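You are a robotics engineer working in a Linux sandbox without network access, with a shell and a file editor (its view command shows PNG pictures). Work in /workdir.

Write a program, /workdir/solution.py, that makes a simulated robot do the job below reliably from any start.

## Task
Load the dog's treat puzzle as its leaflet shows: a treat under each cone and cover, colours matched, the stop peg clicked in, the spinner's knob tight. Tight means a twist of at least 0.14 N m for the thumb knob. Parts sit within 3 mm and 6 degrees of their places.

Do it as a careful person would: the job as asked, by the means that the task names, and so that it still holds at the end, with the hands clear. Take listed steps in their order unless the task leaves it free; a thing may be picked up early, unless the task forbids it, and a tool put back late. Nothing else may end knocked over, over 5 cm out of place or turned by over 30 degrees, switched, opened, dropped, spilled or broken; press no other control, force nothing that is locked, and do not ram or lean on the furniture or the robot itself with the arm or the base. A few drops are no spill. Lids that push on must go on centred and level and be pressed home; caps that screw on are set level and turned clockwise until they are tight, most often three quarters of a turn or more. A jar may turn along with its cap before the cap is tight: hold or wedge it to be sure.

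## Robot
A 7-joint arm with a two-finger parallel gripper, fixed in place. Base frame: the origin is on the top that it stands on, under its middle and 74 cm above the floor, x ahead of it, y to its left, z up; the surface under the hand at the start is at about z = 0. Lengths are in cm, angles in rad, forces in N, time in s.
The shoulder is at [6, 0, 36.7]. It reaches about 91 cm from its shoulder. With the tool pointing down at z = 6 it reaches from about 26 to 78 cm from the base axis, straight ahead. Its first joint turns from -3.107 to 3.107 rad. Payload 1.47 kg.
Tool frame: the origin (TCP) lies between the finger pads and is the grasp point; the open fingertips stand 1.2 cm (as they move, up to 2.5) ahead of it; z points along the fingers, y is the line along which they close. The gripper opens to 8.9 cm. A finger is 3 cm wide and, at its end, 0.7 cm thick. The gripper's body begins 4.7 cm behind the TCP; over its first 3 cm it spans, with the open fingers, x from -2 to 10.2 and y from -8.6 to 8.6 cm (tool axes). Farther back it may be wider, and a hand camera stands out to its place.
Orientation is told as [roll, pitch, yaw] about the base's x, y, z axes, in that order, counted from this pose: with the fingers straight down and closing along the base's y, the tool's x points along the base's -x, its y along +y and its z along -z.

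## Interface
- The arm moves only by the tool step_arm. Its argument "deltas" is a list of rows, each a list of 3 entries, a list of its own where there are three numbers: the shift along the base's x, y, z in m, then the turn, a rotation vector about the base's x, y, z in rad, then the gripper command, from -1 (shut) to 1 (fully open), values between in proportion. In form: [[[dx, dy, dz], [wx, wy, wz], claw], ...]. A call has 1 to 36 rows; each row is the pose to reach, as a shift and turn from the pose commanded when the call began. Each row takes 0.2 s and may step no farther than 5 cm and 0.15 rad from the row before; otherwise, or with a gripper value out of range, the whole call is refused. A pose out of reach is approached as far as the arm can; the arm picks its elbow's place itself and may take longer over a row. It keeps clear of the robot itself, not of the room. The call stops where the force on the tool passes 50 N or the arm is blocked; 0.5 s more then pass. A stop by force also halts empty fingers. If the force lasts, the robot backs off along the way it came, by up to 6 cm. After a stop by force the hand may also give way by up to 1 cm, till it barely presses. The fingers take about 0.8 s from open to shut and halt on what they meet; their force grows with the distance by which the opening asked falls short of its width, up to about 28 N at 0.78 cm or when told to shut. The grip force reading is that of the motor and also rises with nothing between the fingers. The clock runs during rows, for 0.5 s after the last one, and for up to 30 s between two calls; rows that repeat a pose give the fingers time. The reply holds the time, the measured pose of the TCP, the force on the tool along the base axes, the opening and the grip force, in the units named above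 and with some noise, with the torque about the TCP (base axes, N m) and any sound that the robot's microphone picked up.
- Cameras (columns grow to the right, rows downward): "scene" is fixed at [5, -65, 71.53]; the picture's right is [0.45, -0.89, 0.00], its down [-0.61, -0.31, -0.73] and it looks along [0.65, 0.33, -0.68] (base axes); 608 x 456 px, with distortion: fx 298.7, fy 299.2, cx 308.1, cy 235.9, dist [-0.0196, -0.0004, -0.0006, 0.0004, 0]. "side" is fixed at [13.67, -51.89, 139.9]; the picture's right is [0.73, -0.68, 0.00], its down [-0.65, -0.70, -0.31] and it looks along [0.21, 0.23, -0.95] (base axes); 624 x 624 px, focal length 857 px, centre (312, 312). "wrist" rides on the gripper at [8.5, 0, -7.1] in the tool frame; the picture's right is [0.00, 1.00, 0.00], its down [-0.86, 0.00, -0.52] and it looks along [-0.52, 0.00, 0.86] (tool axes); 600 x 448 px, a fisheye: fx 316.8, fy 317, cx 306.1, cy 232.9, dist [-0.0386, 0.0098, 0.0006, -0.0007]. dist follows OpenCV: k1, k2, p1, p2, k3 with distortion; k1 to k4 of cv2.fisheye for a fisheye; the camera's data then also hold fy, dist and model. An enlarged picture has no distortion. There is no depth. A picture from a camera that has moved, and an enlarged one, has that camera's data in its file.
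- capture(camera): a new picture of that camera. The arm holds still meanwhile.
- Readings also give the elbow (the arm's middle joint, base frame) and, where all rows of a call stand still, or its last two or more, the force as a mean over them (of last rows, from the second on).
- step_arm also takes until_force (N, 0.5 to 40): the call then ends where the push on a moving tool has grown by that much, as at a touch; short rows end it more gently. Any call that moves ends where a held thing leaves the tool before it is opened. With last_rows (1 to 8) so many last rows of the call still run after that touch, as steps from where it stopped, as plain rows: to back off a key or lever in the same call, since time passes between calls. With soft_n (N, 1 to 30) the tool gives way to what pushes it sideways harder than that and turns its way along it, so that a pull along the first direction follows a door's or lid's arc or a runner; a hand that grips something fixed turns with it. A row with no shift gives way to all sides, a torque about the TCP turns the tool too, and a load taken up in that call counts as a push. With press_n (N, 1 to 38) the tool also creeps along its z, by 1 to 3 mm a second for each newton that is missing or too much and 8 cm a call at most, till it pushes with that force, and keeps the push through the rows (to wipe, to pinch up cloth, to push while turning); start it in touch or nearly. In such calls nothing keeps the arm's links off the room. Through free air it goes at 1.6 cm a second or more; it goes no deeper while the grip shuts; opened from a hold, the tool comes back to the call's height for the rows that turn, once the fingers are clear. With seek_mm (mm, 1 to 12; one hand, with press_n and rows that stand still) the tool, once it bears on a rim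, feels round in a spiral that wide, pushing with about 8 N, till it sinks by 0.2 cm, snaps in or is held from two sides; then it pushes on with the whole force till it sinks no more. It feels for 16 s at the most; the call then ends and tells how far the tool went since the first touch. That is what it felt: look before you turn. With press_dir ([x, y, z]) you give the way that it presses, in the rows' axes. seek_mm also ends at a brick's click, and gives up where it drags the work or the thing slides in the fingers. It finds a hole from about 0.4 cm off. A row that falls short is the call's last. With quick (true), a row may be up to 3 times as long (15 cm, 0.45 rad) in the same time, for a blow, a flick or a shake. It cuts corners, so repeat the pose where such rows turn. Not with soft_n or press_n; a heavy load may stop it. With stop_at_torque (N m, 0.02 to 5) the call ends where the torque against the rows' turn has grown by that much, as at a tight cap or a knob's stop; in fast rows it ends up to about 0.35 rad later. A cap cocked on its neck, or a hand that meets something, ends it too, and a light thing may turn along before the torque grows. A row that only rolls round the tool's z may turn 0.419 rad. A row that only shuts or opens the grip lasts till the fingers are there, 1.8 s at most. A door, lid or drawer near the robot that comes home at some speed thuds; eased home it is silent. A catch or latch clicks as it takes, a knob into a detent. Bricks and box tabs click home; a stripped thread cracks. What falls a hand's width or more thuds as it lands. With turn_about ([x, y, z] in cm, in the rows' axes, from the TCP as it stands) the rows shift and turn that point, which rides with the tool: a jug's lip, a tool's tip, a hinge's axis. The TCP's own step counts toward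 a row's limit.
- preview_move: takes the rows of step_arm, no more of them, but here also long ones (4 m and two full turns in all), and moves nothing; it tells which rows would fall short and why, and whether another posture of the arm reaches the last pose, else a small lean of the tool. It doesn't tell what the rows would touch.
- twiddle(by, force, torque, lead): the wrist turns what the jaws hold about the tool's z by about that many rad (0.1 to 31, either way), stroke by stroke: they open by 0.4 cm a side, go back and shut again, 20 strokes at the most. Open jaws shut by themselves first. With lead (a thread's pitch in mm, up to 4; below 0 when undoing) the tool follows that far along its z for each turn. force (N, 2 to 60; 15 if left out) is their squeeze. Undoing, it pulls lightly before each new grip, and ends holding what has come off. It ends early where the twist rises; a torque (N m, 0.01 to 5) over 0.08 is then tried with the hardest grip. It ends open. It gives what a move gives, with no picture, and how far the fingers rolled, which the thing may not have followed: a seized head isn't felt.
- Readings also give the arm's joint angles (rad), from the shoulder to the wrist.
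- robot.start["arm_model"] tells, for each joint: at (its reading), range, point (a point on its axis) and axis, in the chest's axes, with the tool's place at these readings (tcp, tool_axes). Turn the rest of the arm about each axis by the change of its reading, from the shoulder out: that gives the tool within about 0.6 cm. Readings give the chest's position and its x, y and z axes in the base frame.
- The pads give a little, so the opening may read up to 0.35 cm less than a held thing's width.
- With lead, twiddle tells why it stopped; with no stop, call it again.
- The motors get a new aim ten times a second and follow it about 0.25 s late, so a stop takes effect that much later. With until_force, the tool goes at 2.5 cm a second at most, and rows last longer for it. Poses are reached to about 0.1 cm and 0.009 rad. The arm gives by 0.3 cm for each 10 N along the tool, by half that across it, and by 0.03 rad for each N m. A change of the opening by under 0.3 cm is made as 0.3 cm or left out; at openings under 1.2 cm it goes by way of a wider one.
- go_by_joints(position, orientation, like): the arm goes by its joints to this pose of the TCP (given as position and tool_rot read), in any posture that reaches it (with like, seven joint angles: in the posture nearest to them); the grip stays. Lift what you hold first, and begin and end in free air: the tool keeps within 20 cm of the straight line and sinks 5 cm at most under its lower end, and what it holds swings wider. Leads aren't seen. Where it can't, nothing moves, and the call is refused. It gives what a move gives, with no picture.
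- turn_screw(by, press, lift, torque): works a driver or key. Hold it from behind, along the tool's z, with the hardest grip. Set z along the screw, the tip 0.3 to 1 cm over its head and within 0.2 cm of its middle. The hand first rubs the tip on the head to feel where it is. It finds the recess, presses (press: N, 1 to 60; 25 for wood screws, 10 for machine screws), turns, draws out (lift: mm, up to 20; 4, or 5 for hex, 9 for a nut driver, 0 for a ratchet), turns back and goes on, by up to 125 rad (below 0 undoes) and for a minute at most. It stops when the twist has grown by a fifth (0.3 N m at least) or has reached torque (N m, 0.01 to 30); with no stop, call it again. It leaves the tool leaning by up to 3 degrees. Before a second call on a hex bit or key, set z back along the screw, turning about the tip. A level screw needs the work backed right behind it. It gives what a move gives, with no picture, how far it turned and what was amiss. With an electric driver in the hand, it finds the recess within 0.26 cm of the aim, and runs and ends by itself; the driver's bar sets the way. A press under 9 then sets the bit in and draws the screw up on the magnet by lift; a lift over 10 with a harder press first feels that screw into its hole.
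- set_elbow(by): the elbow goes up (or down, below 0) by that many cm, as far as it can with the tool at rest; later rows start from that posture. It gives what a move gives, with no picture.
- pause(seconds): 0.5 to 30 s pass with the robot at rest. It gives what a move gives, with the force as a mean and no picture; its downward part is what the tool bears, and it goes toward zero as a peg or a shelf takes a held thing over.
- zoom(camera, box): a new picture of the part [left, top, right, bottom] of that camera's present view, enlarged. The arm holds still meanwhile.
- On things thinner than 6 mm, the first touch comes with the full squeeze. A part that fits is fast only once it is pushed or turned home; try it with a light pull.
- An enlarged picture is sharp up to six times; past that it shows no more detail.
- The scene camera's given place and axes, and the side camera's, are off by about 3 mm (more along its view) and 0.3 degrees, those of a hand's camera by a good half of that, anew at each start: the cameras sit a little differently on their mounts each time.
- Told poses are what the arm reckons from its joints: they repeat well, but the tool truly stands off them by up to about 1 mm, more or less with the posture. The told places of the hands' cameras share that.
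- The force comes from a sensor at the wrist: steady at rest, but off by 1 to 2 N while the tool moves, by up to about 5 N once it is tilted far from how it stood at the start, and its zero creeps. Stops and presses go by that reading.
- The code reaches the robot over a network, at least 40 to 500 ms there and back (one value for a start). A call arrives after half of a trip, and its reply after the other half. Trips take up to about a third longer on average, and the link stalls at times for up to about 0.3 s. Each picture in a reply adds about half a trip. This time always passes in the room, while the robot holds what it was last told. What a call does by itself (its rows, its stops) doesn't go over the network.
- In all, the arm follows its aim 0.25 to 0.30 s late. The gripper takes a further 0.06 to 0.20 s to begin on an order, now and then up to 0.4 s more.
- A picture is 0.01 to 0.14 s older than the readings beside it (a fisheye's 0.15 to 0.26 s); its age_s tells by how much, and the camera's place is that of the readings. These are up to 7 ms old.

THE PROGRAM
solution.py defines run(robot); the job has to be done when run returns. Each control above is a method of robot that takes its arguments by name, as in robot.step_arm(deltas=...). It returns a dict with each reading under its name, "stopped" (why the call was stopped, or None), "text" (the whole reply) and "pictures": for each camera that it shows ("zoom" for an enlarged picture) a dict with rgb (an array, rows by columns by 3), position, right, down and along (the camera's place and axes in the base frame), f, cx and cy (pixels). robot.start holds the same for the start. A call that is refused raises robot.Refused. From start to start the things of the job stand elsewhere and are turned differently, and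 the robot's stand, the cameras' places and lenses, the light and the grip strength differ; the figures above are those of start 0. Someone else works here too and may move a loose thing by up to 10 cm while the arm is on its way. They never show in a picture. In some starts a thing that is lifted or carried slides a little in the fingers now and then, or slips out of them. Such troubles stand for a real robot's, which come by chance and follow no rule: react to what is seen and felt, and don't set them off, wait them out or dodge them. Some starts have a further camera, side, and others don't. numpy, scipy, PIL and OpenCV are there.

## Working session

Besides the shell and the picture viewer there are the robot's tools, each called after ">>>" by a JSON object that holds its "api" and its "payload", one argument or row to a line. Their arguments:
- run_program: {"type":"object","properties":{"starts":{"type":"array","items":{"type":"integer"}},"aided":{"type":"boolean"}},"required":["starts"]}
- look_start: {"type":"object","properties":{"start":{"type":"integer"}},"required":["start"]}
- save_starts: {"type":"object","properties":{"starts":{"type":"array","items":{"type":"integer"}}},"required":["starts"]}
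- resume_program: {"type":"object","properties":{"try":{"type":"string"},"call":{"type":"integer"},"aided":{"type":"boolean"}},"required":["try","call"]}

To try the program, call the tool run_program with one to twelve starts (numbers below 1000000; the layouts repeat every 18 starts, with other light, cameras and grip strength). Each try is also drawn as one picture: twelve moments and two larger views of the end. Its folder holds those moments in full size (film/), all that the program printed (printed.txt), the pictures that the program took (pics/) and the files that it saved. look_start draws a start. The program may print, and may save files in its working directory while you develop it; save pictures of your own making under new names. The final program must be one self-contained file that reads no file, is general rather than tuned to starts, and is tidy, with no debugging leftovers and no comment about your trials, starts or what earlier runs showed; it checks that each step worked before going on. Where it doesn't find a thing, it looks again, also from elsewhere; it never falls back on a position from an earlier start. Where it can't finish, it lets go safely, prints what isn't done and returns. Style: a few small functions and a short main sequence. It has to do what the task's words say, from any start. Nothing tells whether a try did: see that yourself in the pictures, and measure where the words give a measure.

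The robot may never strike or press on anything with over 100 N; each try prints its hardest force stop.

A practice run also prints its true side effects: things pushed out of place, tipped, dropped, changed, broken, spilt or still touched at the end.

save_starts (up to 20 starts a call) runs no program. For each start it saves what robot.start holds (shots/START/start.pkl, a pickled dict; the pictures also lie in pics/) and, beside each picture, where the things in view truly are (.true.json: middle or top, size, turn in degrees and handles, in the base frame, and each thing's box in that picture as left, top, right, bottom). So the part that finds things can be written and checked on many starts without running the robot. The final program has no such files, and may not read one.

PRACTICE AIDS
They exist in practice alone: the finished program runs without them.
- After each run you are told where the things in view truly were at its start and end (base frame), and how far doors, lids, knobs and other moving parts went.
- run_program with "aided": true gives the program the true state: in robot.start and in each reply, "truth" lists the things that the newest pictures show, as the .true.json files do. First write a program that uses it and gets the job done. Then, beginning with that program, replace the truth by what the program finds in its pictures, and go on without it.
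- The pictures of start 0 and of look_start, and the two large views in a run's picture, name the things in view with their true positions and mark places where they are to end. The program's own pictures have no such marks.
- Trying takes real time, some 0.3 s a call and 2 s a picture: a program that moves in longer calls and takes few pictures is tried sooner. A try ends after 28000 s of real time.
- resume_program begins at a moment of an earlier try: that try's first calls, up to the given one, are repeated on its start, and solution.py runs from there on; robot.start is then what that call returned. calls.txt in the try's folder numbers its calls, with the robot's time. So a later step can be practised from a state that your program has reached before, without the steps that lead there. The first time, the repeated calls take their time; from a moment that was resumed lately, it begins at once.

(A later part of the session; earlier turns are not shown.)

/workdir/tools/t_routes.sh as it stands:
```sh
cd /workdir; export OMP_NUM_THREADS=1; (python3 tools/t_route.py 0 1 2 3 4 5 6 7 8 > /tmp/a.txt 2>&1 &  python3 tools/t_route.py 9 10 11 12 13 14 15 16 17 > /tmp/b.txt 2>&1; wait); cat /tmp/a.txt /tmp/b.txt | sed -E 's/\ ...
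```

```bash
cd /workdir; cat src/1_shapes.py
```

```text
"""Load the dog's treat puzzle in the leaflet's order: treats, covers, stop peg, cones, spinner, knob.

Lengths are in cm and angles in rad. A pose is a 4 x 4 matrix; a part's origin is the middle of its foot.
Things are found by fitting their outlines to the edges in the hand camera's pictures.
"""
from contextlib import suppress
from copy import copy
from dataclasses import dataclass, field
from itertools import product

import cv2
import numpy as np
from scipy.ndimage import gaussian_filter1d
from scipy.optimize import least_squares
from scipy.spatial.transform import Rotation


class Trouble(Exception):
    """A step did not work."""


# ---------------------------------------------------------------- poses

def frame(x=0.0, y=0.0, z=0.0, yaw=0.0, pitch=0.0, roll=0.0):
    pose = np.eye(4)
    pose[:3, :3] = Rotation.from_euler("xyz", [roll, pitch, yaw]).as_matrix()
    pose[:3, 3] = x, y, z
    return pose


def twist(delta):
    """The pose given by a shift and a rotation vector."""
    pose = np.eye(4)
    pose[:3, :3] = cv2.Rodrigues(np.array(delta[3:], float))[0]
    pose[:3, 3] = delta[:3]
    return pose


def apply(pose, points):
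    return np.asarray(points) @ np.swapaxes(pose[..., :3, :3], -1, -2) + pose[..., None, :3, 3]


def shifted(pose, shift):
    return twist([*shift, 0, 0, 0]) @ pose


def raised(pose, height):
    return shifted(pose, (0, 0, height))


def apart(a, b):
    """The level distance between two poses."""
    return np.linalg.norm(a[:2, 3] - b[:2, 3])


def yaw_of(pose):
    return np.arctan2(pose[1, 0], pose[0, 0])


def tilt_of(pose):
    return np.arccos(np.clip(pose[2, 2], -1, 1))


def wrap(angle, period=2 * np.pi):
    return (angle + period / 2) % period - period / 2


def unit(vectors):
    return vectors / np.linalg.norm(vectors, axis=-1, keepdims=True)


inv = np.linalg.inv


# ---------------------------------------------------------------- shapes

class Solid:
    """A convex body: a rectangle of half sizes `core` at `at`, padded by a radius at each (radius, height)."""

    def __init__(self, profile, at=(0, 0), core=(0, 0)):
        self.at, self.core = np.array(at, float), np.array(core, float)
        self.radius = max(radius for radius, _ in profile)
        self.low, self.high = profile[0][1], profile[-1][1]
        angles = (np.arange(32) + 0.5) * np.pi / 16
        rim = np.column_stack([np.cos(angles), np.sin(angles)])
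        self.points = np.unique(np.vstack([
            np.column_stack([self.at + np.sign(rim) * self.core + radius * rim, np.full(len(rim), height)])
            for radius, height in profile]), axis=0)

    def distance(self, points):
        outside = abs(points[..., :2] - self.at) - self.core
        level = np.linalg.norm(np.maximum(outside, 0), axis=-1) + np.minimum(outside.max(-1), 0) - self.radius
        upright = np.maximum(self.low - points[..., 2], points[..., 2] - self.high)
        return np.hypot(np.maximum(level, 0), np.maximum(upright, 0)) + np.minimum(np.maximum(level, upright), 0)


def block(half, low, high, at=(0, 0), corner=0.0):
    return Solid([(corner, low), (corner, high)], at, np.subtract(half, corner))


@dataclass(eq=False)
class Kind:
    name: str
    colour: str
    solids: list
    width: float  # between the pads
    grip_height: float  # of the fingertips over the part's foot
    twists: tuple = (0.0,)  # the hand's headings on the part that give a sound grip
    symmetry: int = 24  # the number of turns that leave the part the same
    squeeze: float = 1.0  # how far under its width the fingers are told to close
    tilts: tuple = (0.0, np.pi / 2, np.pi)  # at which it can come to rest
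    count: int = 1
    slack: tuple = (0.4, 0.4, 0.06)  # by which it may seem off its place: along the board's x and y, and in its turn
    points: np.ndarray = field(init=False)

    def __post_init__(self):
        self.points = np.vstack([solid.points for solid in self.solids])
        self.height = self.points[:, 2].max()
        self.model = {self.colour: self.solids}
        self.turns = np.array([frame(yaw=2 * np.pi * k / self.symmetry) for k in range(self.symmetry)])


SURE = 2.0  # the quality of a close sighting


@dataclass(eq=False)
class Thing:
    kind: Kind
    pose: np.ndarray
    quality: float = 0.0  # of the sighting that placed it

    def bodies(self):
        return [apply(self.pose, solid.points) for solid in self.kind.solids]

    def middle(self):
        return apply(self.pose, [0, 0, self.kind.height / 2])[0]

    def in_a_well(self):
        return abs(self.pose[2, 3] - WELL_FLOOR) < 0.01


def cover(colour):
    solids = [block((2.72, 2.52), 0.3, 0.6, corner=0.45), block((1.08, 1.08), 0.6, 3.35, corner=0.15)]
    return Kind(f"{colour} cover", colour, solids, 2.2, 1.9, (0.0, np.pi / 2), 2, tilts=(0.0, 2.1, np.pi),
                slack=(0.22, 0.6, 0.15))


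def cone(colour):
    solids = [Solid([(2.3, 0), (2.3, 1.05), (1.1, 2.2)]), Solid([(1.1, 2.2), (1.1, 3.6)]),
              Solid([(1.1, 3.6), (1.42, 4.0), (1.42, 4.55), (0.9, 5.2)])]
    return Kind(f"{colour} cone", colour, solids, 2.8, 3.2, tilts=(0.0, 1.82))


TREAT = Kind("treat", "brown", [Solid([(1.24, 0), (1.24, 1.4), (1.05, 1.6)])], 2.5, 0.65,
             squeeze=0.3, tilts=(0.0, np.pi / 2), count=5)
COVERS = [cover("yellow"), cover("green")]
PEG = Kind("stop peg", "black", [Solid([(1.0, 0), (1.0, 1.2)]), Solid([(1.35, 1.2), (1.35, 2.9), (1.05, 3.2)])],
           2.7, 1.7)
CONES = [cone("purple"), cone("blue"), cone("red")]
BONE = Kind("spinner", "white",
            [block((4.6, 0.92), 0, 1.6), Solid([(1.52, 0), (1.52, 1.6)])]
            + [Solid([(1.15, 0), (1.15, 1.45), (1.0, 1.6)], (x, y)) for x in (-4.6, 4.6) for y in (-0.95, 0.95)],
            3.0, 0.6, (0.0, 0.17, -0.17, 0.32, -0.32), 2, tilts=(0.0,))
KNOB = Kind("thumb knob", "orange", [Solid([(1.1, 0), (1.1, 1.2)]), Solid([(1.58, 1.2), (1.58, 2.6), (1.4, 2.8)])],
            3.2, 1.4)
KINDS = [TREAT, *COVERS, PEG, *CONES, BONE, KNOB]

# The board, in its own frame: x runs along the covers' channel towards its mouth, the rings lie at +y.
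BOARD_TOP, WELL_FLOOR, PEG_FLOOR = 2.72, 0.9, 1.52
CHANNEL_Y = -6.2
RINGS = {"purple": (-7.0, 1.2), "blue": (-2.5, 6.8), "red": (-11.5, 6.8)}
SLOTS = {"yellow": (-11.5, CHANNEL_Y), "green": (-3.5, CHANNEL_Y)}
WELLS = [*SLOTS.values(), *RINGS.values()]
MOUTH = (7.3, CHANNEL_Y)
PEG_HOLE = (5.2, CHANNEL_Y)
POST, POST_SHOULDER, POST_TOP = (8.5, 4.5), 4.4, 5.6
SLAB = block((16.05, 11.05), 0.1, BOARD_TOP, corner=2.2)
RAILS = [block((9.4, 0.85), BOARD_TOP, 4.1, (-5.6, CHANNEL_Y + side)) for side in (-2.75, 2.75)]
RAILS.append(block((0.4, 3.6), BOARD_TOP, 4.1, (-14.7, CHANNEL_Y)))
RING_SOLIDS = {colour: [Solid([(2.75, BOARD_TOP), (2.75, 3.45), (2.65, 3.56)], at)] for colour, at in RINGS.items()}
PATCHES = {colour: [block((2.7, 0.6), 4.11, 4.11, (x, -9.05))] for colour, (x, _) in SLOTS.items()}
BOARD_MODEL = {"wood": [SLAB], **RING_SOLIDS, **PATCHES}
BOARD_SOLIDS = [SLAB, *RAILS, *sum(RING_SOLIDS.values(), []), Solid([(0.7, BOARD_TOP), (0.7, POST_TOP)], POST)]

# Poses on the board at which little of a stray part would show: on another treat, in the channel, under the knob,
# and in a ring of its own colour, upright or cocked.
NOOKS = {TREAT: [frame(*well, WELL_FLOOR + 1.55, yaw) @ frame(0.5) for well in WELLS for yaw in (0, 2.1, 4.2)],
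         BONE: [frame(*POST, BOARD_TOP, yaw) for yaw in np.arange(0, np.pi, 0.27)]}
NOOKS |= {kind: [frame(x, CHANNEL_Y, BOARD_TOP) for x in np.arange(-11.5, MOUTH[0], 1.2)] for kind in COVERS}
NOOKS |= {kind: [frame(*RINGS[kind.colour], BOARD_TOP, yaw) @ (frame(-0.5, 0, 0.4, pitch=0.35) if yaw else frame())
                 for yaw in np.arange(7) * np.pi / 3] for kind in CONES}

# The leaflet leans back on its easel, from its foot at -y to its head.
LEAFLET_HALF, LEAFLET_FOOT, LEAFLET_HEAD = 21.0, np.array([-9.65, 0.0]), np.array([5.3, 26.5])
LEAFLET_FACE = np.array([[x, *edge] for x in (-LEAFLET_HALF, LEAFLET_HALF) for edge in (LEAFLET_FOOT, LEAFLET_HEAD)])
EASEL = np.vstack([LEAFLET_FACE, [[-LEAFLET_HALF, 9.65, 0], [LEAFLET_HALF, 9.65, 0]]])
EASEL_SLOPE = frame(0, *LEAFLET_FOOT, roll=-np.arctan2(*(LEAFLET_HEAD - LEAFLET_FOOT)))
EASEL_SOLID = block((LEAFLET_HALF + 0.1, 9), -10, 30.6, (0, 9))  # in the sloping frame
WALL = block((30, 10), 0, 100, (0, 21))
BACKYARD = [block((45, 20), 0, 27, (0, 31)), block((60, 10), 0, 100, (0, 42))]  # where both may be, in the board's frame

# The robot.
SHOULDER = np.array([6.0, 0.0, 36.7])
STAND = [block((13.8, 17.2), 7.0, 10.0, (0.2, 4.0)), Solid([(12.0, 0), (12.0, 7.0)]),
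         Solid([(6.5, 10), (6.5, 42)], SHOULDER[:2]), Solid([(2.5, 10), (2.5, 120)], (-10, 17))]
LINKS = [frame(*SHOULDER), frame(), frame(0, 0, 29.3), frame(5.25), frame(-7.75, 0, 34.25), frame(), frame(-7.6, 0, 9.7)]
TOOL_LINK = frame(0, 0, 15, np.pi)
JOINT_AXES = np.eye(3)[[2, 1, 2, 1, 2, 1, 2]]
JOINT_ENDS = np.array([[-3.05, -2.0, -3.05, 0.6, -3.05, -1.65, -3.05], [3.05, 2.05, 3.05, 3.27, 3.05, 3.1, 3.05]])
FULL_GAP = 8.9


def tip_reach(gap):
    """How far the fingertips stand ahead of the TCP."""
    return np.interp(gap, [0, 1.8, 2.7, 3.6, 4.5, 6.7, 8.9], [2.4, 2.5, 2.49, 2.44, 2.33, 1.91, 1.22])


def finger_boxes(gap):
    """The fingers and their links as boxes (x, y and z range) in the tool frame."""
    tip, inner = tip_reach(gap), gap / 2
    boxes = [((-1.5, 1.5), (inner, inner + 0.7), (tip - 1.6, tip)),
             ((-1.5, 1.5), (inner, inner + 1.1), (tip - 3.6, tip - 1.6)),
             ((-1.5, 1.5), (inner + 0.3, inner + 2.4), (tip - 5.6, tip - 3.2)),
             ((-1.3, 1.3), (inner + 0.6, 5.8 + gap / 3), (tip - 9.0, tip - 5.0))]
    return boxes + [(x, (-y[1], -y[0]), z) for x, y, z in boxes]


PALM_BOXES = [((-2.7, 2.7), (-5.3, 5.3), (-9.0, -4.7)), ((-3.7, 3.7), (-5.3, 5.3), (-19.0, -9.0)),
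              ((-5.7, -3.0), (-2.5, 2.5), (-13.0, -8.3))]
CAMERA_BOX = ((6.8, 10.8), (-1.6, 1.6), (-10.5, -6.0))
CAMERA = twist([8.5, 0, -7.1, 0, 0, 0]) @ frame(pitch=-0.5435) @ frame(yaw=np.pi / 2)


def box_points(box, spacing):
    """Points on a box's faces."""
    axes = [np.linspace(low, high, int(np.ceil((high - low) / spacing)) + 1) for low, high in box]
    points = np.stack(np.meshgrid(*axes), -1).reshape(-1, 3)
    return points[((points == points.min(0)) | (points == points.max(0))).any(1)]
```

```bash
cd /workdir; cat src/2_vision.py; cat tools/rs.sh; cat src/x_drop.py; cat build.sh
```

```text
# ---------------------------------------------------------------- pictures

HUES = {"red": (0, 2.5), "brown": (16, 1.6), "orange": (26, 1.6), "wood": (38, 1.0), "yellow": (54, 2.6),
        "green": (131, 1.0), "blue": (220, 1.8), "purple": (266, 1.8)}  # hue in degrees, and how narrow it is
SHADES = {"red": ((-25, 11), (0.45, 1)), "brown": ((-15, 24), (0.25, 0.66)), "orange": ((12, 35), (0.53, 1)),
          "yellow": ((36, 72), (0.5, 1)), "green": ((95, 165), (0.3, 1)), "blue": ((195, 240), (0.4, 1)),
          "purple": ((245, 300), (0.3, 1)), "white": ((0, 360), (0, 0.25)),
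          "black": ((180, 255), (0.05, 0.25))}  # ranges of hue and saturation


class View:
    """A picture with its camera. `hidden` marks the pixels that say nothing about what is sought."""

    def __init__(self, picture):
        self.picture = picture
        self.told = np.eye(4)
        self.told[:3] = np.column_stack([picture[key] for key in ("right", "down", "along", "position")])
        self.pose = self.told
        self.focal = np.array([picture["f"], picture.get("fy", picture["f"])])
        self.middle = np.array([picture["cx"], picture["cy"]]) - 0.5
        self.rgb = balanced(picture["rgb"])
        self.glare = np.clip((picture["rgb"][..., 0] - 235.0) / 12, 0, 1)
        self.hidden = np.zeros(self.rgb.shape[:2], bool)
        self.scores = {}
        if picture.get("model") == "fisheye":
            rows, columns = np.indices(self.hidden.shape)
            self.hidden = np.hypot(columns - self.middle[0], rows - self.middle[1]) > picture["f"]

    def stretch(self, angle):
        """The lens's image radius, in focal lengths, at this angle from its axis."""
        model, k = self.picture.get("model"), self.picture.get("dist")
        if model == "fisheye":
            return angle * np.polyval([*k[::-1], 1], angle ** 2)
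        radius = np.tan(np.minimum(angle, 1.2))
        return radius * np.polyval([k[4], k[1], k[0], 1], radius ** 2) if model == "radial" else radius

    def project(self, points, pose=None):
        pose = self.pose if pose is None else pose
        local = (points - pose[:3, 3]) @ pose[:3, :3]
        off_axis = np.hypot(local[..., :1], local[..., 1:2]) + 1e-9
        return self.middle + self.focal * local[..., :2] * self.stretch(np.arctan2(off_axis, local[..., 2:])) / off_axis

    def onto(self, pixels, height):
        """The points of a level plane that these pixels show."""
        flat = (np.asarray(pixels, float) - self.middle) / self.focal
        radius = np.linalg.norm(flat, axis=-1, keepdims=True) + 1e-9
        angles = np.linspace(0, 1.2, 400)
        angle = np.interp(radius, self.stretch(angles), angles)
        rays = np.concatenate([flat / radius * np.sin(angle), np.cos(angle)], -1) @ self.pose[:3, :3].T
        return self.pose[:3, 3] + rays * (height - self.pose[2, 3]) / np.minimum(rays[..., 2:], -1e-3)

    def scale(self, point):
        """Pixels to the cm at this point."""
        return self.focal[0] / np.linalg.norm(point - self.pose[:3, 3])

    def lookup(self, image, pixels, outside):
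        columns, rows = np.moveaxis(np.rint(pixels).astype(int), -1, 0)
        inside = (columns >= 0) & (columns < image.shape[1]) & (rows >= 0) & (rows < image.shape[0])
        return np.where(inside, image[rows * inside, columns * inside], outside)

    def sees(self, points):
        return ~self.lookup(self.hidden, self.project(points), True)

    def paint(self, bodies, margin=0.0):
        """The pixels covered by these convex bodies, each given as points."""
        mask = np.zeros(self.hidden.shape, np.uint8)
        for points in bodies:
            if len(points) < 10:
                steps = np.linspace(0, 1, 12)[:, None, None, None]
                points = (points[:, None] * steps + points * (1 - steps)).reshape(-1, 3)
            points = points[unit(points - self.pose[:3, 3]) @ self.pose[:3, 2] > 0.3]
            if len(points) > 2:
                hull = cv2.convexHull(np.rint(self.project(points)).astype(np.int32))
                cv2.fillConvexPoly(mask, hull, 1)
                cv2.polylines(mask, [hull], True, 1, 1 + int(2 * margin * self.scale(points.mean(0))))
        return mask > 0

    def without(self, bodies, margin=0.12):
        """A copy in which these bodies are hidden too."""
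        view = copy(self)
        view.hidden = self.hidden | self.paint(bodies, margin)
        return view

    def score(self, colour):
        if colour not in self.scores:
            self.scores[colour] = colour_score(self.rgb, self.glare, colour).astype(np.float32)
        return self.scores[colour]

    def shade(self, colour):
        """The pixels that have this colour."""
        hue, saturation, value = cv2.split(cv2.cvtColor(self.rgb, cv2.COLOR_RGB2HSV))
        hues, saturations = SHADES[colour]
        return (((hue - hues[0]) % 360 <= hues[1] - hues[0] + 25 * self.glare) & (value > 140 * (colour == "white"))
                & (saturations[0] - 0.2 * self.glare <= saturation) & (saturation <= saturations[1]))


def balanced(rgb):
    """The picture, smoothed a little, with its greys made neutral and of a set brightness."""
    image = cv2.GaussianBlur(rgb.astype(np.float32), (0, 0), 0.7)
    pixels = image[::4, ::4].reshape(-1, 3)
    grey = pixels[(np.ptp(pixels, axis=1) < 0.28 * pixels.max(1)) & (pixels.max(1) > 30) & (pixels.max(1) < 235)]
    if len(grey) < 100:
        return image
    return image / np.median(grey / grey.mean(1, keepdims=True), axis=0).astype(np.float32)


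def colour_score(rgb, glare, colour):
    """High where the picture has this colour; about 0 on the grey table."""
    hue, saturation, value = cv2.split(cv2.cvtColor(rgb, cv2.COLOR_RGB2HSV))
    if colour == "white":
        return np.log(rgb.min(2) + 20) * 0.6 - saturation
    if colour == "black":  # little darker than the table, but bluer
        red, blue = np.log(rgb[..., 0] + 8), np.log(rgb[..., 2] + 8)
        return 3.5 * np.clip(blue - red, -0.1, 0.13) - 0.5 * red - np.maximum(saturation - 0.25, 0)
    centre, narrow = HUES[colour]
    if colour == "orange":  # where its red is overexposed, it looks yellower than it is
        hue = hue - np.clip(hue - centre, 0, 28) * glare
    off = np.radians(hue - centre)
    return np.maximum(saturation * value / (value + 12) * (np.cos(off) - narrow * abs(np.sin(off))), 0)


# ---------------------------------------------------------------- fitting outlines

def outline(view, bodies, pose, spacing):
    """Points on the outline of a union of convex bodies as the camera sees it, and the outline's directions there."""
    eye = apply(inv(pose), view.pose[:3, 3])[0]
    ahead = unit(np.vstack(bodies).mean(0) - eye)
    right = unit(np.cross(pose[:3, :3].T @ view.pose[:3, 1], ahead))
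    axes = np.column_stack([right, np.cross(ahead, right), ahead])

    def flat(points):
        local = (points - eye) @ axes
        return (1000 * local[:, :2] / np.maximum(local[:, 2:], 0.5)).astype(np.float32)

    rims = [points[cv2.convexHull(flat(points), returnPoints=False).ravel()] for points in bodies]
    places, directions = [], []
    for rim in rims:
        sides = np.roll(rim, -1, 0) - rim
        ends = np.concatenate([[0], np.cumsum(np.linalg.norm(sides, axis=1))])
        along = np.arange(spacing / 2, ends[-1], spacing)
        side = np.searchsorted(ends, along) - 1
        points = rim[side] + unit(sides[side]) * (along - ends[side])[:, None]
        free = np.ones(len(points), bool)
        for other in (flat(other) for other in rims if other is not rim):
            free &= [cv2.pointPolygonTest(other, pixel, True) < -1 for pixel in flat(points).tolist()]
        places.append(points[free])
        directions.append(unit(sides[side])[free])
    return np.vstack(places), np.vstack(directions)


def edges(view, colour, bodies, pose, reach):
    """Where the colour ends within `reach` of the outline: model points, their pixels, the normals, and how
    many of the outline's points were in view."""
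    size = np.ptp(np.vstack(bodies), axis=0).max()
    points, directions = outline(view, bodies, pose, max(0.15, size / 45))
    world = apply(pose, points)
    pixels = view.project(world)
    normals = unit(view.project(apply(pose, points + 0.01 * directions)) - pixels + 1e-9)[:, ::-1] * [1, -1]
    width = np.clip(reach * view.scale(world.mean(0)), 2.5, 60)
    clear = ~view.lookup(view.hidden, pixels[:, None] + normals[:, None] * np.array([[-3], [0], [3]]), True).any(1)
    points, pixels, normals = points[clear], pixels[clear], normals[clear]
    if not len(points):
        return points, pixels, normals, 0
    steps = np.arange(-width - 2, width + 2, 0.25)
    grid = (pixels[:, None] + normals[:, None] * steps[:, None]).astype(np.float32)
    profile = cv2.remap(view.score(colour), grid, None, cv2.INTER_LINEAR, borderMode=cv2.BORDER_REPLICATE)
    drop = -10 * gaussian_filter1d(profile, 4, axis=1, order=1, mode="nearest")
    drop[view.lookup(view.hidden, grid, True)] = 0
    best = (drop * np.exp(-0.5 * (steps / width) ** 2)).argmax(1)
    found = (drop[np.arange(len(best)), best] > 0.05) & (abs(steps[best]) < width)
    return points[found], (pixels + normals * steps[best, None])[found], normals[found], len(points)


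class Match:
    """The edges that one view shows near a model's outlines."""

    def __init__(self, view, model, pose, reach):
        found = [edges(view, colour, [getattr(body, "points", body) for body in bodies], pose, reach)
                 for colour, bodies in model.items()]
        self.view = view
        self.points, self.pixels, self.normals = (np.vstack([part[k] for part in found]) for k in range(3))
        self.in_view = sum(part[3] for part in found)
        self.scale = view.scale(pose[:3, 3])

    def errors(self, pose, bleed, camera=None):
        """Each edge's distance from the outline, in cm, if colours bleed outward by that many pixels."""
        pixels = self.view.project(apply(pose, self.points), camera)
        return (((pixels - self.pixels) * self.normals).sum(1) + bleed) / self.scale


@dataclass
class Fit:
    pose: np.ndarray
    hits: int  # the outline's points that lie on an edge
    share: float  # of those in view
    error: float

    def shows(self, kind):
        return self.hits > 12 and self.error < (0.1 if kind.colour in HUES else 0.13)


UPRIGHT = 0.12  # the most that a standing part seems to lean
ON_TABLE = (3, 3, 0, 0, 0, 1)


def bleed(value):
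    return 1.0 + 1.8 * np.tanh(value / 5)


def fit(views, model, pose, spread, reaches):
    """The pose near this one that puts the model's outlines on the views' edges. `spread` tells how far each of
    the three shifts and turns, in the model's frame, may be expected to go."""
    spread, delta = np.array(spread, float), np.zeros(7)
    for reach in reaches:
        matches = [Match(view, model, pose @ twist(delta[:6] * spread), reach) for view in views]
        noise = max(reach / 4, 0.4 / matches[0].scale)

        def errors(values):
            moved = pose @ twist(values[:6] * spread)
            misfit = np.concatenate([match.errors(moved, bleed(values[6])) for match in matches]) / noise
            return np.concatenate([np.sign(misfit) * np.sqrt(np.log1p(misfit ** 2)), values])

        delta = least_squares(errors, delta, method="lm", max_nfev=60).x
    pose = pose @ twist(delta[:6] * spread)
    misfit = abs(np.concatenate([match.errors(pose, bleed(delta[6])) for match in matches]))
    hits = misfit < max(0.12, 1.2 / matches[0].scale)
    in_view = max(sum(match.in_view for match in matches), 1)
    return Fit(pose, hits.sum(), hits.sum() / in_view, (np.minimum(misfit, 0.3).sum() + 0.3 * (in_view - len(hits))) / in_view)


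def calibrate(views, board):
    """The hand camera's offset on its mount, from views of the board with different headings."""
    spread, values = np.array([0.2] * 3 + [0.004] * 3 + [1, 1, 0.1, 0]), np.zeros(10)

    def unpack(values):
        scaled = values * spread
        return twist(scaled[:6]), board @ frame(scaled[6], scaled[7], 0, scaled[8])

    for reach in (0.6, 0.3, 0.15, 0.15):
        mount, pose = unpack(values)
        for view in views:
            view.pose = view.told @ mount
        matches = [Match(view, BOARD_MODEL, pose, reach) for view in views]

        def errors(values):
            mount, pose = unpack(values)
            misfit = np.concatenate([match.errors(pose, bleed(values[9]), match.view.told @ mount) for match in matches]) / (reach / 3)
            return np.concatenate([np.sign(misfit) * np.sqrt(np.log1p(misfit ** 2)), 3 * values])

        values = least_squares(errors, values, method="lm", max_nfev=100).x
    return unpack(values)


# ---------------------------------------------------------------- finding things

def best_poses(views, probes, places, yaws, count):
    """The level poses at which weighted probe points, (score of a view, points, weight), gather the most."""
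    totals = np.zeros((len(yaws), len(places)))
    for view in views:
        for score, points, weight in probes:
            image = np.where(view.hidden, 0, score(view))
            for k, yaw in enumerate(yaws):
                pixels = view.project(apply(frame(yaw=yaw), points) + places[:, None])
                totals[k] += weight * view.lookup(image, pixels, 0).mean(1)
    order = np.unravel_index(np.argsort(-totals, axis=None)[:count], totals.shape)
    return [frame(*places[place], yaws[yaw]) for yaw, place in zip(*order)]


def level_grid(xs, ys, height=0.0):
    return np.array([[x, y, height] for x in xs for y in ys])


def find_board(view):
    """The board's pose from one picture, or None."""
    def blurred(colour):
        return lambda view: cv2.GaussianBlur(np.minimum(view.score(colour), 0.3), (0, 0), 2)

    places = level_grid(np.arange(-40, 85, 1.5), np.arange(-80, 80, 1.5))
    places = places[view.lookup(view.score("wood"), view.project(places + [0, 0, BOARD_TOP]), 0) > 0.1]
    if not len(places):
        return None
    probes = [(blurred(colour), solids[0].points[::9], 1.0) for colour, solids in RING_SOLIDS.items()]
    probes += [(blurred(colour), level_grid((x - 1.5, x, x + 1.5), [-9.05], 4.1), 0.7) for colour, (x, _) in SLOTS.items()]
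    probes += [(blurred("wood"), level_grid((2, 8, 14), (-9, 0, 9), BOARD_TOP), 1.0)]
    guesses = best_poses([view], probes, places, np.radians(np.arange(0, 360, 8)), 3)
    found = max((fit([view], BOARD_MODEL, guess, ON_TABLE, (2, 1.2, 0.6, 0.3)) for guess in guesses),
                key=lambda found: found.hits)
    return found.pose if found.hits > 90 and found.share > 0.4 else None


def find_leaflet(views, board):
    """The leaflet's pose: a white face that stands behind the board, with dark table along its foot."""
    def paper(view):
        white = view.score("white")
        table = np.percentile(white[~view.hidden], 25)
        return cv2.blur(np.clip((white - table) / 0.2 - 2, -1, 1), (3, 3))

    def face(xs, ups):
        return np.array([[x, *(LEAFLET_FOOT + up * (LEAFLET_HEAD - LEAFLET_FOOT))] for x in xs for up in ups])

    across = np.linspace(-19.5, 19.5, 7)
    beside = np.vstack([level_grid(across, [-12.0]), level_grid((-24, 24), (-10, -7, -4))])
    probes = [(paper, face(across, (0.04, 0.3, 0.6, 0.95)), 1.0), (paper, face(across, [0.03]), 0.5), (paper, beside, -1.2)]
    places = apply(board, level_grid(np.arange(-36, 37, 2.0), np.arange(14, 52, 2.0)))
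    guess = best_poses(views, probes, places, yaw_of(board) + np.radians(np.arange(-48, 49, 6)), 1)[0]
    return fit(views, {"white": [LEAFLET_FACE]}, guess, ON_TABLE, (2.5, 1.5, 0.8, 0.4))


def blobs(view, kind, covered):
    """The outline of each patch that has the part's colour and isn't `covered`."""
    mask = view.score(kind.colour) > 0.17 if kind.colour in HUES else view.shade(kind.colour)
    mask = cv2.morphologyEx((mask & ~covered).astype(np.uint8), cv2.MORPH_OPEN, np.ones((3, 3), np.uint8))
    contours, _ = cv2.findContours(mask, cv2.RETR_EXTERNAL, cv2.CHAIN_APPROX_NONE)
    return [contour[:, 0] for contour in contours if len(contour) > 12]


def guesses(view, kind, contour):
    """Upright poses of the part that might explain this patch."""
    points = view.onto(contour, min(kind.height / 2, 1.0 if kind in COVERS else 9))
    (x, y), sides, angle = cv2.minAreaRect(points[:, :2].astype(np.float32))
    yaw = np.radians(angle) + (sides[1] > sides[0]) * np.pi / 2
    pose = frame(x, y, 0, yaw)
    if np.hypot(x - SHOULDER[0], y) > 100:
        return []
    expected = view.paint(Thing(kind, pose).bodies()).sum()
    if not 0.35 * expected < cv2.contourArea(contour) < 2.5 * expected:
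        return []
    return [pose @ frame(yaw=turn) for turn in ((0, np.pi / 2) if kind in COVERS else (0,))]


def fit_part(views, kind, pose, rim=0.0, ring=()):
    """Fit a part that may have moved or turned on its support. It may stand in a hole with its rim at that height,
    and a ring of its own colour may stand round it."""
    base = frame(*pose[:3, 3])
    lowest = [-np.inf, -np.inf, min(rim - pose[2, 3], kind.height - 0.2)]
    bodies = [np.maximum(body, lowest) for body in Thing(kind, inv(base) @ pose).bodies()] + [body - base[:3, 3] for body in ring]
    turning = kind.symmetry == 2 or tilt_of(pose) > UPRIGHT
    found = fit(views, {kind.colour: bodies}, base, (0.5, 0.5, 0, 0, 0, 0.2 * turning), (0.9, 0.5, 0.25, 0.15))
    found.pose = found.pose @ inv(base) @ pose
    return found


def has_colour(view, kind, pose):
    """Whether the picture has the part's colour inside its outline."""
    inside = view.paint(Thing(kind, pose).bodies()) & ~view.hidden
    coloured = view.shade(kind.colour) | (kind is PEG) & (view.rgb.max(2) < 28)
    return inside.sum() > 10 and coloured[inside].mean() > (0.25 if kind is PEG else 0.4)


def detect(view, kind, covered):
    """The fits of all parts of this kind that the view shows standing on the table."""
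    found = []
    for contour in blobs(view, kind, covered):
        fits = [fit_part([view], kind, pose) for pose in guesses(view, kind, contour)]
        best = min(fits, key=lambda found: found.error, default=None)
        if best and best.shows(kind) and has_colour(view, kind, best.pose):
            found.append(best)
    return found


def spots_of_colour(views, kind, centre, count):
    """The points near this centre where all the views show a patch of the part's colour and size."""
    steps = np.arange(-20, 20.1, 0.5)
    points = np.vstack([level_grid(centre[0] + steps, centre[1] + steps, height) for height in np.arange(0.9, 7, 0.7)])
    responses = []
    for view in views:
        size = kind.width * view.scale(centre) / 3
        score = np.where(view.hidden, np.median(view.score(kind.colour)), view.score(kind.colour))
        patches = cv2.GaussianBlur(score, (0, 0), size) - cv2.GaussianBlur(score, (0, 0), 2.5 * size)
        responses.append(view.lookup(np.where(view.hidden, 0, patches), view.project(points), 0))
    response, spots = np.sort(responses, axis=0)[-2:].min(0) + np.mean(responses, axis=0), []
    for _ in range(count):
        spots.append(points[response.argmax()])
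        response[np.linalg.norm((points - spots[-1]) * [1, 1, 0.5], axis=1) < 2.5] = -np.inf
    return spots


def resting_poses(kind, point):
    """The poses in which a part can lie on the table with its bulk, which is an end of the spinner, over this point."""
    for tilt in kind.tilts:
        part = Thing(kind, frame(4.4 * (kind is BONE), pitch=tilt))
        bulk = (0, 0) if kind is BONE else part.middle()[:2]
        pose = shifted(part.pose, -np.append(bulk, np.vstack(part.bodies())[:, 2].min() if tilt else 0))
        if tilt % np.pi or kind is BONE:
            yaws = np.arange(0, 6.2, np.pi / (10 if kind is BONE else 4))
        else:
            yaws = np.arange(4) * np.pi / 4 if kind in COVERS else [0.0]
        yield from (frame(*point[:2], 0, yaw) @ pose for yaw in yaws)


def fit_freely(views, kind, pose):
    """Fit a part that may lean on something, or lie on top of it."""
    middle = frame(z=kind.height / 2)
    spread = (1, 1, 1, 0.4, 0.4, 0.4 * (kind.symmetry == 2))
    found = fit(views, {kind.colour: Thing(kind, inv(middle)).bodies()}, pose @ middle, spread, (1.2, 0.8, 0.5, 0.25, 0.15))
    flipped = kind in (TREAT, BONE) and tilt_of(found.pose) > np.pi / 2  # these are the same either way up
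    found.pose = found.pose @ frame(roll=np.pi * flipped) @ inv(middle)
    return found


def find_anyhow(views, kind, centre, floor, nooks):
    """The pose of a part near this centre or near one of the poses `nooks`, however it lies, or None.
    `floor` gives the height under a point."""
    fits = [(fit_part if tilt_of(nook) < UPRIGHT else fit_freely)(views, kind, nook) for nook in nooks]
    for spot in spots_of_colour(views, kind, centre, 4):
        for pose in resting_poses(kind, spot):
            height = floor(kind, Thing(kind, pose).middle())
            fits.append(fit_part(views, kind, raised(pose, height), BOARD_TOP * (height > 0)))
    fits.sort(key=lambda found: found.error)
    free = sorted((fit_freely(views, kind, found.pose) for found in fits[:8]), key=lambda found: found.error)
    upended = frame(z=kind.height, roll=np.pi)
    free += [fit_freely(views, kind, found.pose @ upended) for found in free[:2]]
    doubts = [found.error + 0.012 * (tilt_of(found.pose) > UPRIGHT) for found in fits] + [found.error + 0.03 for found in free]
    for found in np.array(fits + free)[np.argsort(doubts)]:
        if (found.shows(kind) and found.hits > 40 and -0.6 < np.vstack(Thing(kind, found.pose).bodies())[:, 2].min() < 6
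                and sum(has_colour(view, kind, found.pose) for view in views) >= 2):
            return found.pose
    return None


def hand_bodies(tool, gap):
    return [apply(tool, box_points(box, 1.0)) for box in finger_boxes(gap) + PALM_BOXES[:1]]
#!/bin/bash
# rs.sh RUN : compact results
for d in /workdir/runs/*$1*; do echo "== $(basename $d)"; grep -E "RESULT|touch:|!!!|MISSING|False|heard|left the|INJECT|TROUBLE|unflip|ODD|leant|limit|blocked|inspect|ASIDE|REVIEW|POKE|IN at|SHOVE|twist" $d/log.txt | sed -E 's/confirm: //; s/RESULT //; s/ yaw -?0 / /; s/tilt 0 //; s/ t=[0-9.]+//; s/ +/ /g; s/ M \[.*//' | cut -c1-${W:-150} | head -${N:-60}; done

# fault injection: every part is dropped once, over its goal or on the way
_seed=None
def _rng(w):
    global _seed
    if _seed is None: _seed=np.random.default_rng(int(abs(w.robot.start['position'][0]*100+w.robot.start['joint angles'][0]*1000))+SALT)
    return _seed
DROPPED=set(); SALT=2; SHARE=0.45
_bring=Worker.bring
def _drop(w,why):
    h=w.hand; k=w.load.kind; log(f'INJECT {why} {k.name} at {apply(inv(w.scene.board),(h.pose@w.load.pose)[:3,3])[0]}')
    h.set_gap(k.width+0.7); h.set_gap(k.width-k.squeeze); w.feel_load()
def _b(self,places,hover):
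    step=len(self.scene.fitted); rng=_rng(self); h=self.hand
    first=step not in DROPPED; DROPPED.add(step); mode=rng.random() if first and rng.random()<(SHARE if step>4 else SHARE/2) else None
    if first and step==4 and rng.random()<.4:
        k=rng.integers(4); places2=places.copy(); places2[:,:2,3]=np.add(WELLS[k],rng.normal(0,.3,2)); t=_bring(self,places2,hover)
        if t is not None: h.straight(raised(h.pose,-1)); _drop(self,'stack')
    if mode is not None and mode<.4:
        costs=self.scene.place_costs(self.scene.board@places,inv(self.load.pose),self.load)
        way=self.scene.route(h,raised(self.scene.board@places[costs.argmin()]@inv(self.load.pose),hover),self.load)
        if way: h.follow(way[:max(2,int(len(way)*rng.uniform(.45,.95)))]); _drop(self,'way')
    tool=_bring(self,places,hover)
    if mode is not None and tool is not None:
        h.straight(shifted(h.pose,[*rng.normal(0,.35,2),-rng.uniform(0,1.2)])); _drop(self,'goal')
    return tool
Worker.bring=_b
_review=Worker.review
def _rv(self):
    if len(self.scene.fitted)==len(STEPS) and 'end' not in DROPPED:
        DROPPED.add('end'); rng=_rng(self); B=self.scene.board; e=rng.choice([-1,1]); sg=rng.choice([-1,1]); log('INJECT knock')
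        way=sg*B[:3,1]; self.poke(apply(B@frame(*POST,BOARD_TOP),[4.6*e,0,.9])[0]-3.3*way,rng.uniform(1.1,3.5)*way)
        if rng.random()<.5: self.poke(apply(B,[-3.5-2.3,CHANNEL_Y,5.0])[0],rng.uniform(1,2)*B[:3,0])
    return _review(self)
Worker.review=_rv
#!/bin/bash
cd /workdir; cat src/[1-9]_*.py > main.py; cp main.py solution.py
for f in "$@"; do cat src/$f.py >> solution.py; done
```

```bash
cd /workdir; export PYTHONPATH=tools:$PYTHONPATH; ./build.sh; time bash tools/t_routes.sh
```

```text
0 15s max 0.5 rows 1147 low 32 [1.81 1.37 1.36 2.4 ] R 2 [] HITS [] FAILS []
1 13s max 0.7 rows 1109 low 37 [3.02 2.57 1.51 2.62] R 1 [] HITS [] FAILS []
2 16s max 0.9 rows 1189 low 37 [3.45 2.92 1.63 2.58] R 2 [] HITS ['brown app+'] FAILS []
3 17s max 0.8 rows 1139 low 36 [1.82 1.34 1.31 2.8 ] R 2 [] HITS [] FAILS []
4 15s max 0.6 rows 1053 low 36 [2.17 2.81 1.45 2.36] R 3 [] HITS [] FAILS []
5 15s max 1.6 rows 1051 low 33 [2.14 1.59 1.33 2.69] R 1 [] HITS [] FAILS []
6 16s max 0.6 rows 1152 low 37 [2.73 2.9  1.06 2.38] R 2 ['brown look'] HITS [] FAILS []
7 13s max 0.6 rows 1179 low 36 [1.94 1.49 1.53 2.55] R 0 [] HITS [] FAILS []
8 14s max 0.4 rows 1130 low 34 [2.01 1.46 1.57 2.53] R 2 [] HITS [] FAILS []
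9 20s max 3.1 rows 1056 low 37 [1.86 1.54 1.36 2.61] R 2 [] HITS [] FAILS []
10 15s max 0.6 rows 1056 low 36 [1.97 1.42 1.26 2.45] R 2 ['brown look'] HITS [] FAILS []
11 14s max 0.9 rows 1025 low 38 [1.78 1.64 1.   2.47] R 1 [] HITS [] FAILS []
12 14s max 0.4 rows 1147 low 34 [2.03 1.37 1.43 2.59] R 0 [] HITS [] FAILS []
13 16s max 1.6 rows 1120 low 37 [3.09 2.57 1.26 2.59] R 4 ['yellow look', 'purple look'] HITS ['slide+'] FAILS []
14 17s max 1.9 rows 1147 low 47 [2.3  2.15 1.33 2.77] R 1 [] HITS [] FAILS []
15 15s max 0.4 rows 1104 low 32 [1.56 1.31 1.37 2.56] R 2 [] HITS [] FAILS []
16 14s max 0.6 rows 1093 low 48 [3.02 2.21 1.36 2.73] R 0 [] HITS [] FAILS []
17 15s max 0.6 rows 1063 low 36 [1.75 1.07 1.38 2.52] R 0 [] HITS [] FAILS []
real	2m21.542s
user	4m30.510s
sys	0m2.832s
```

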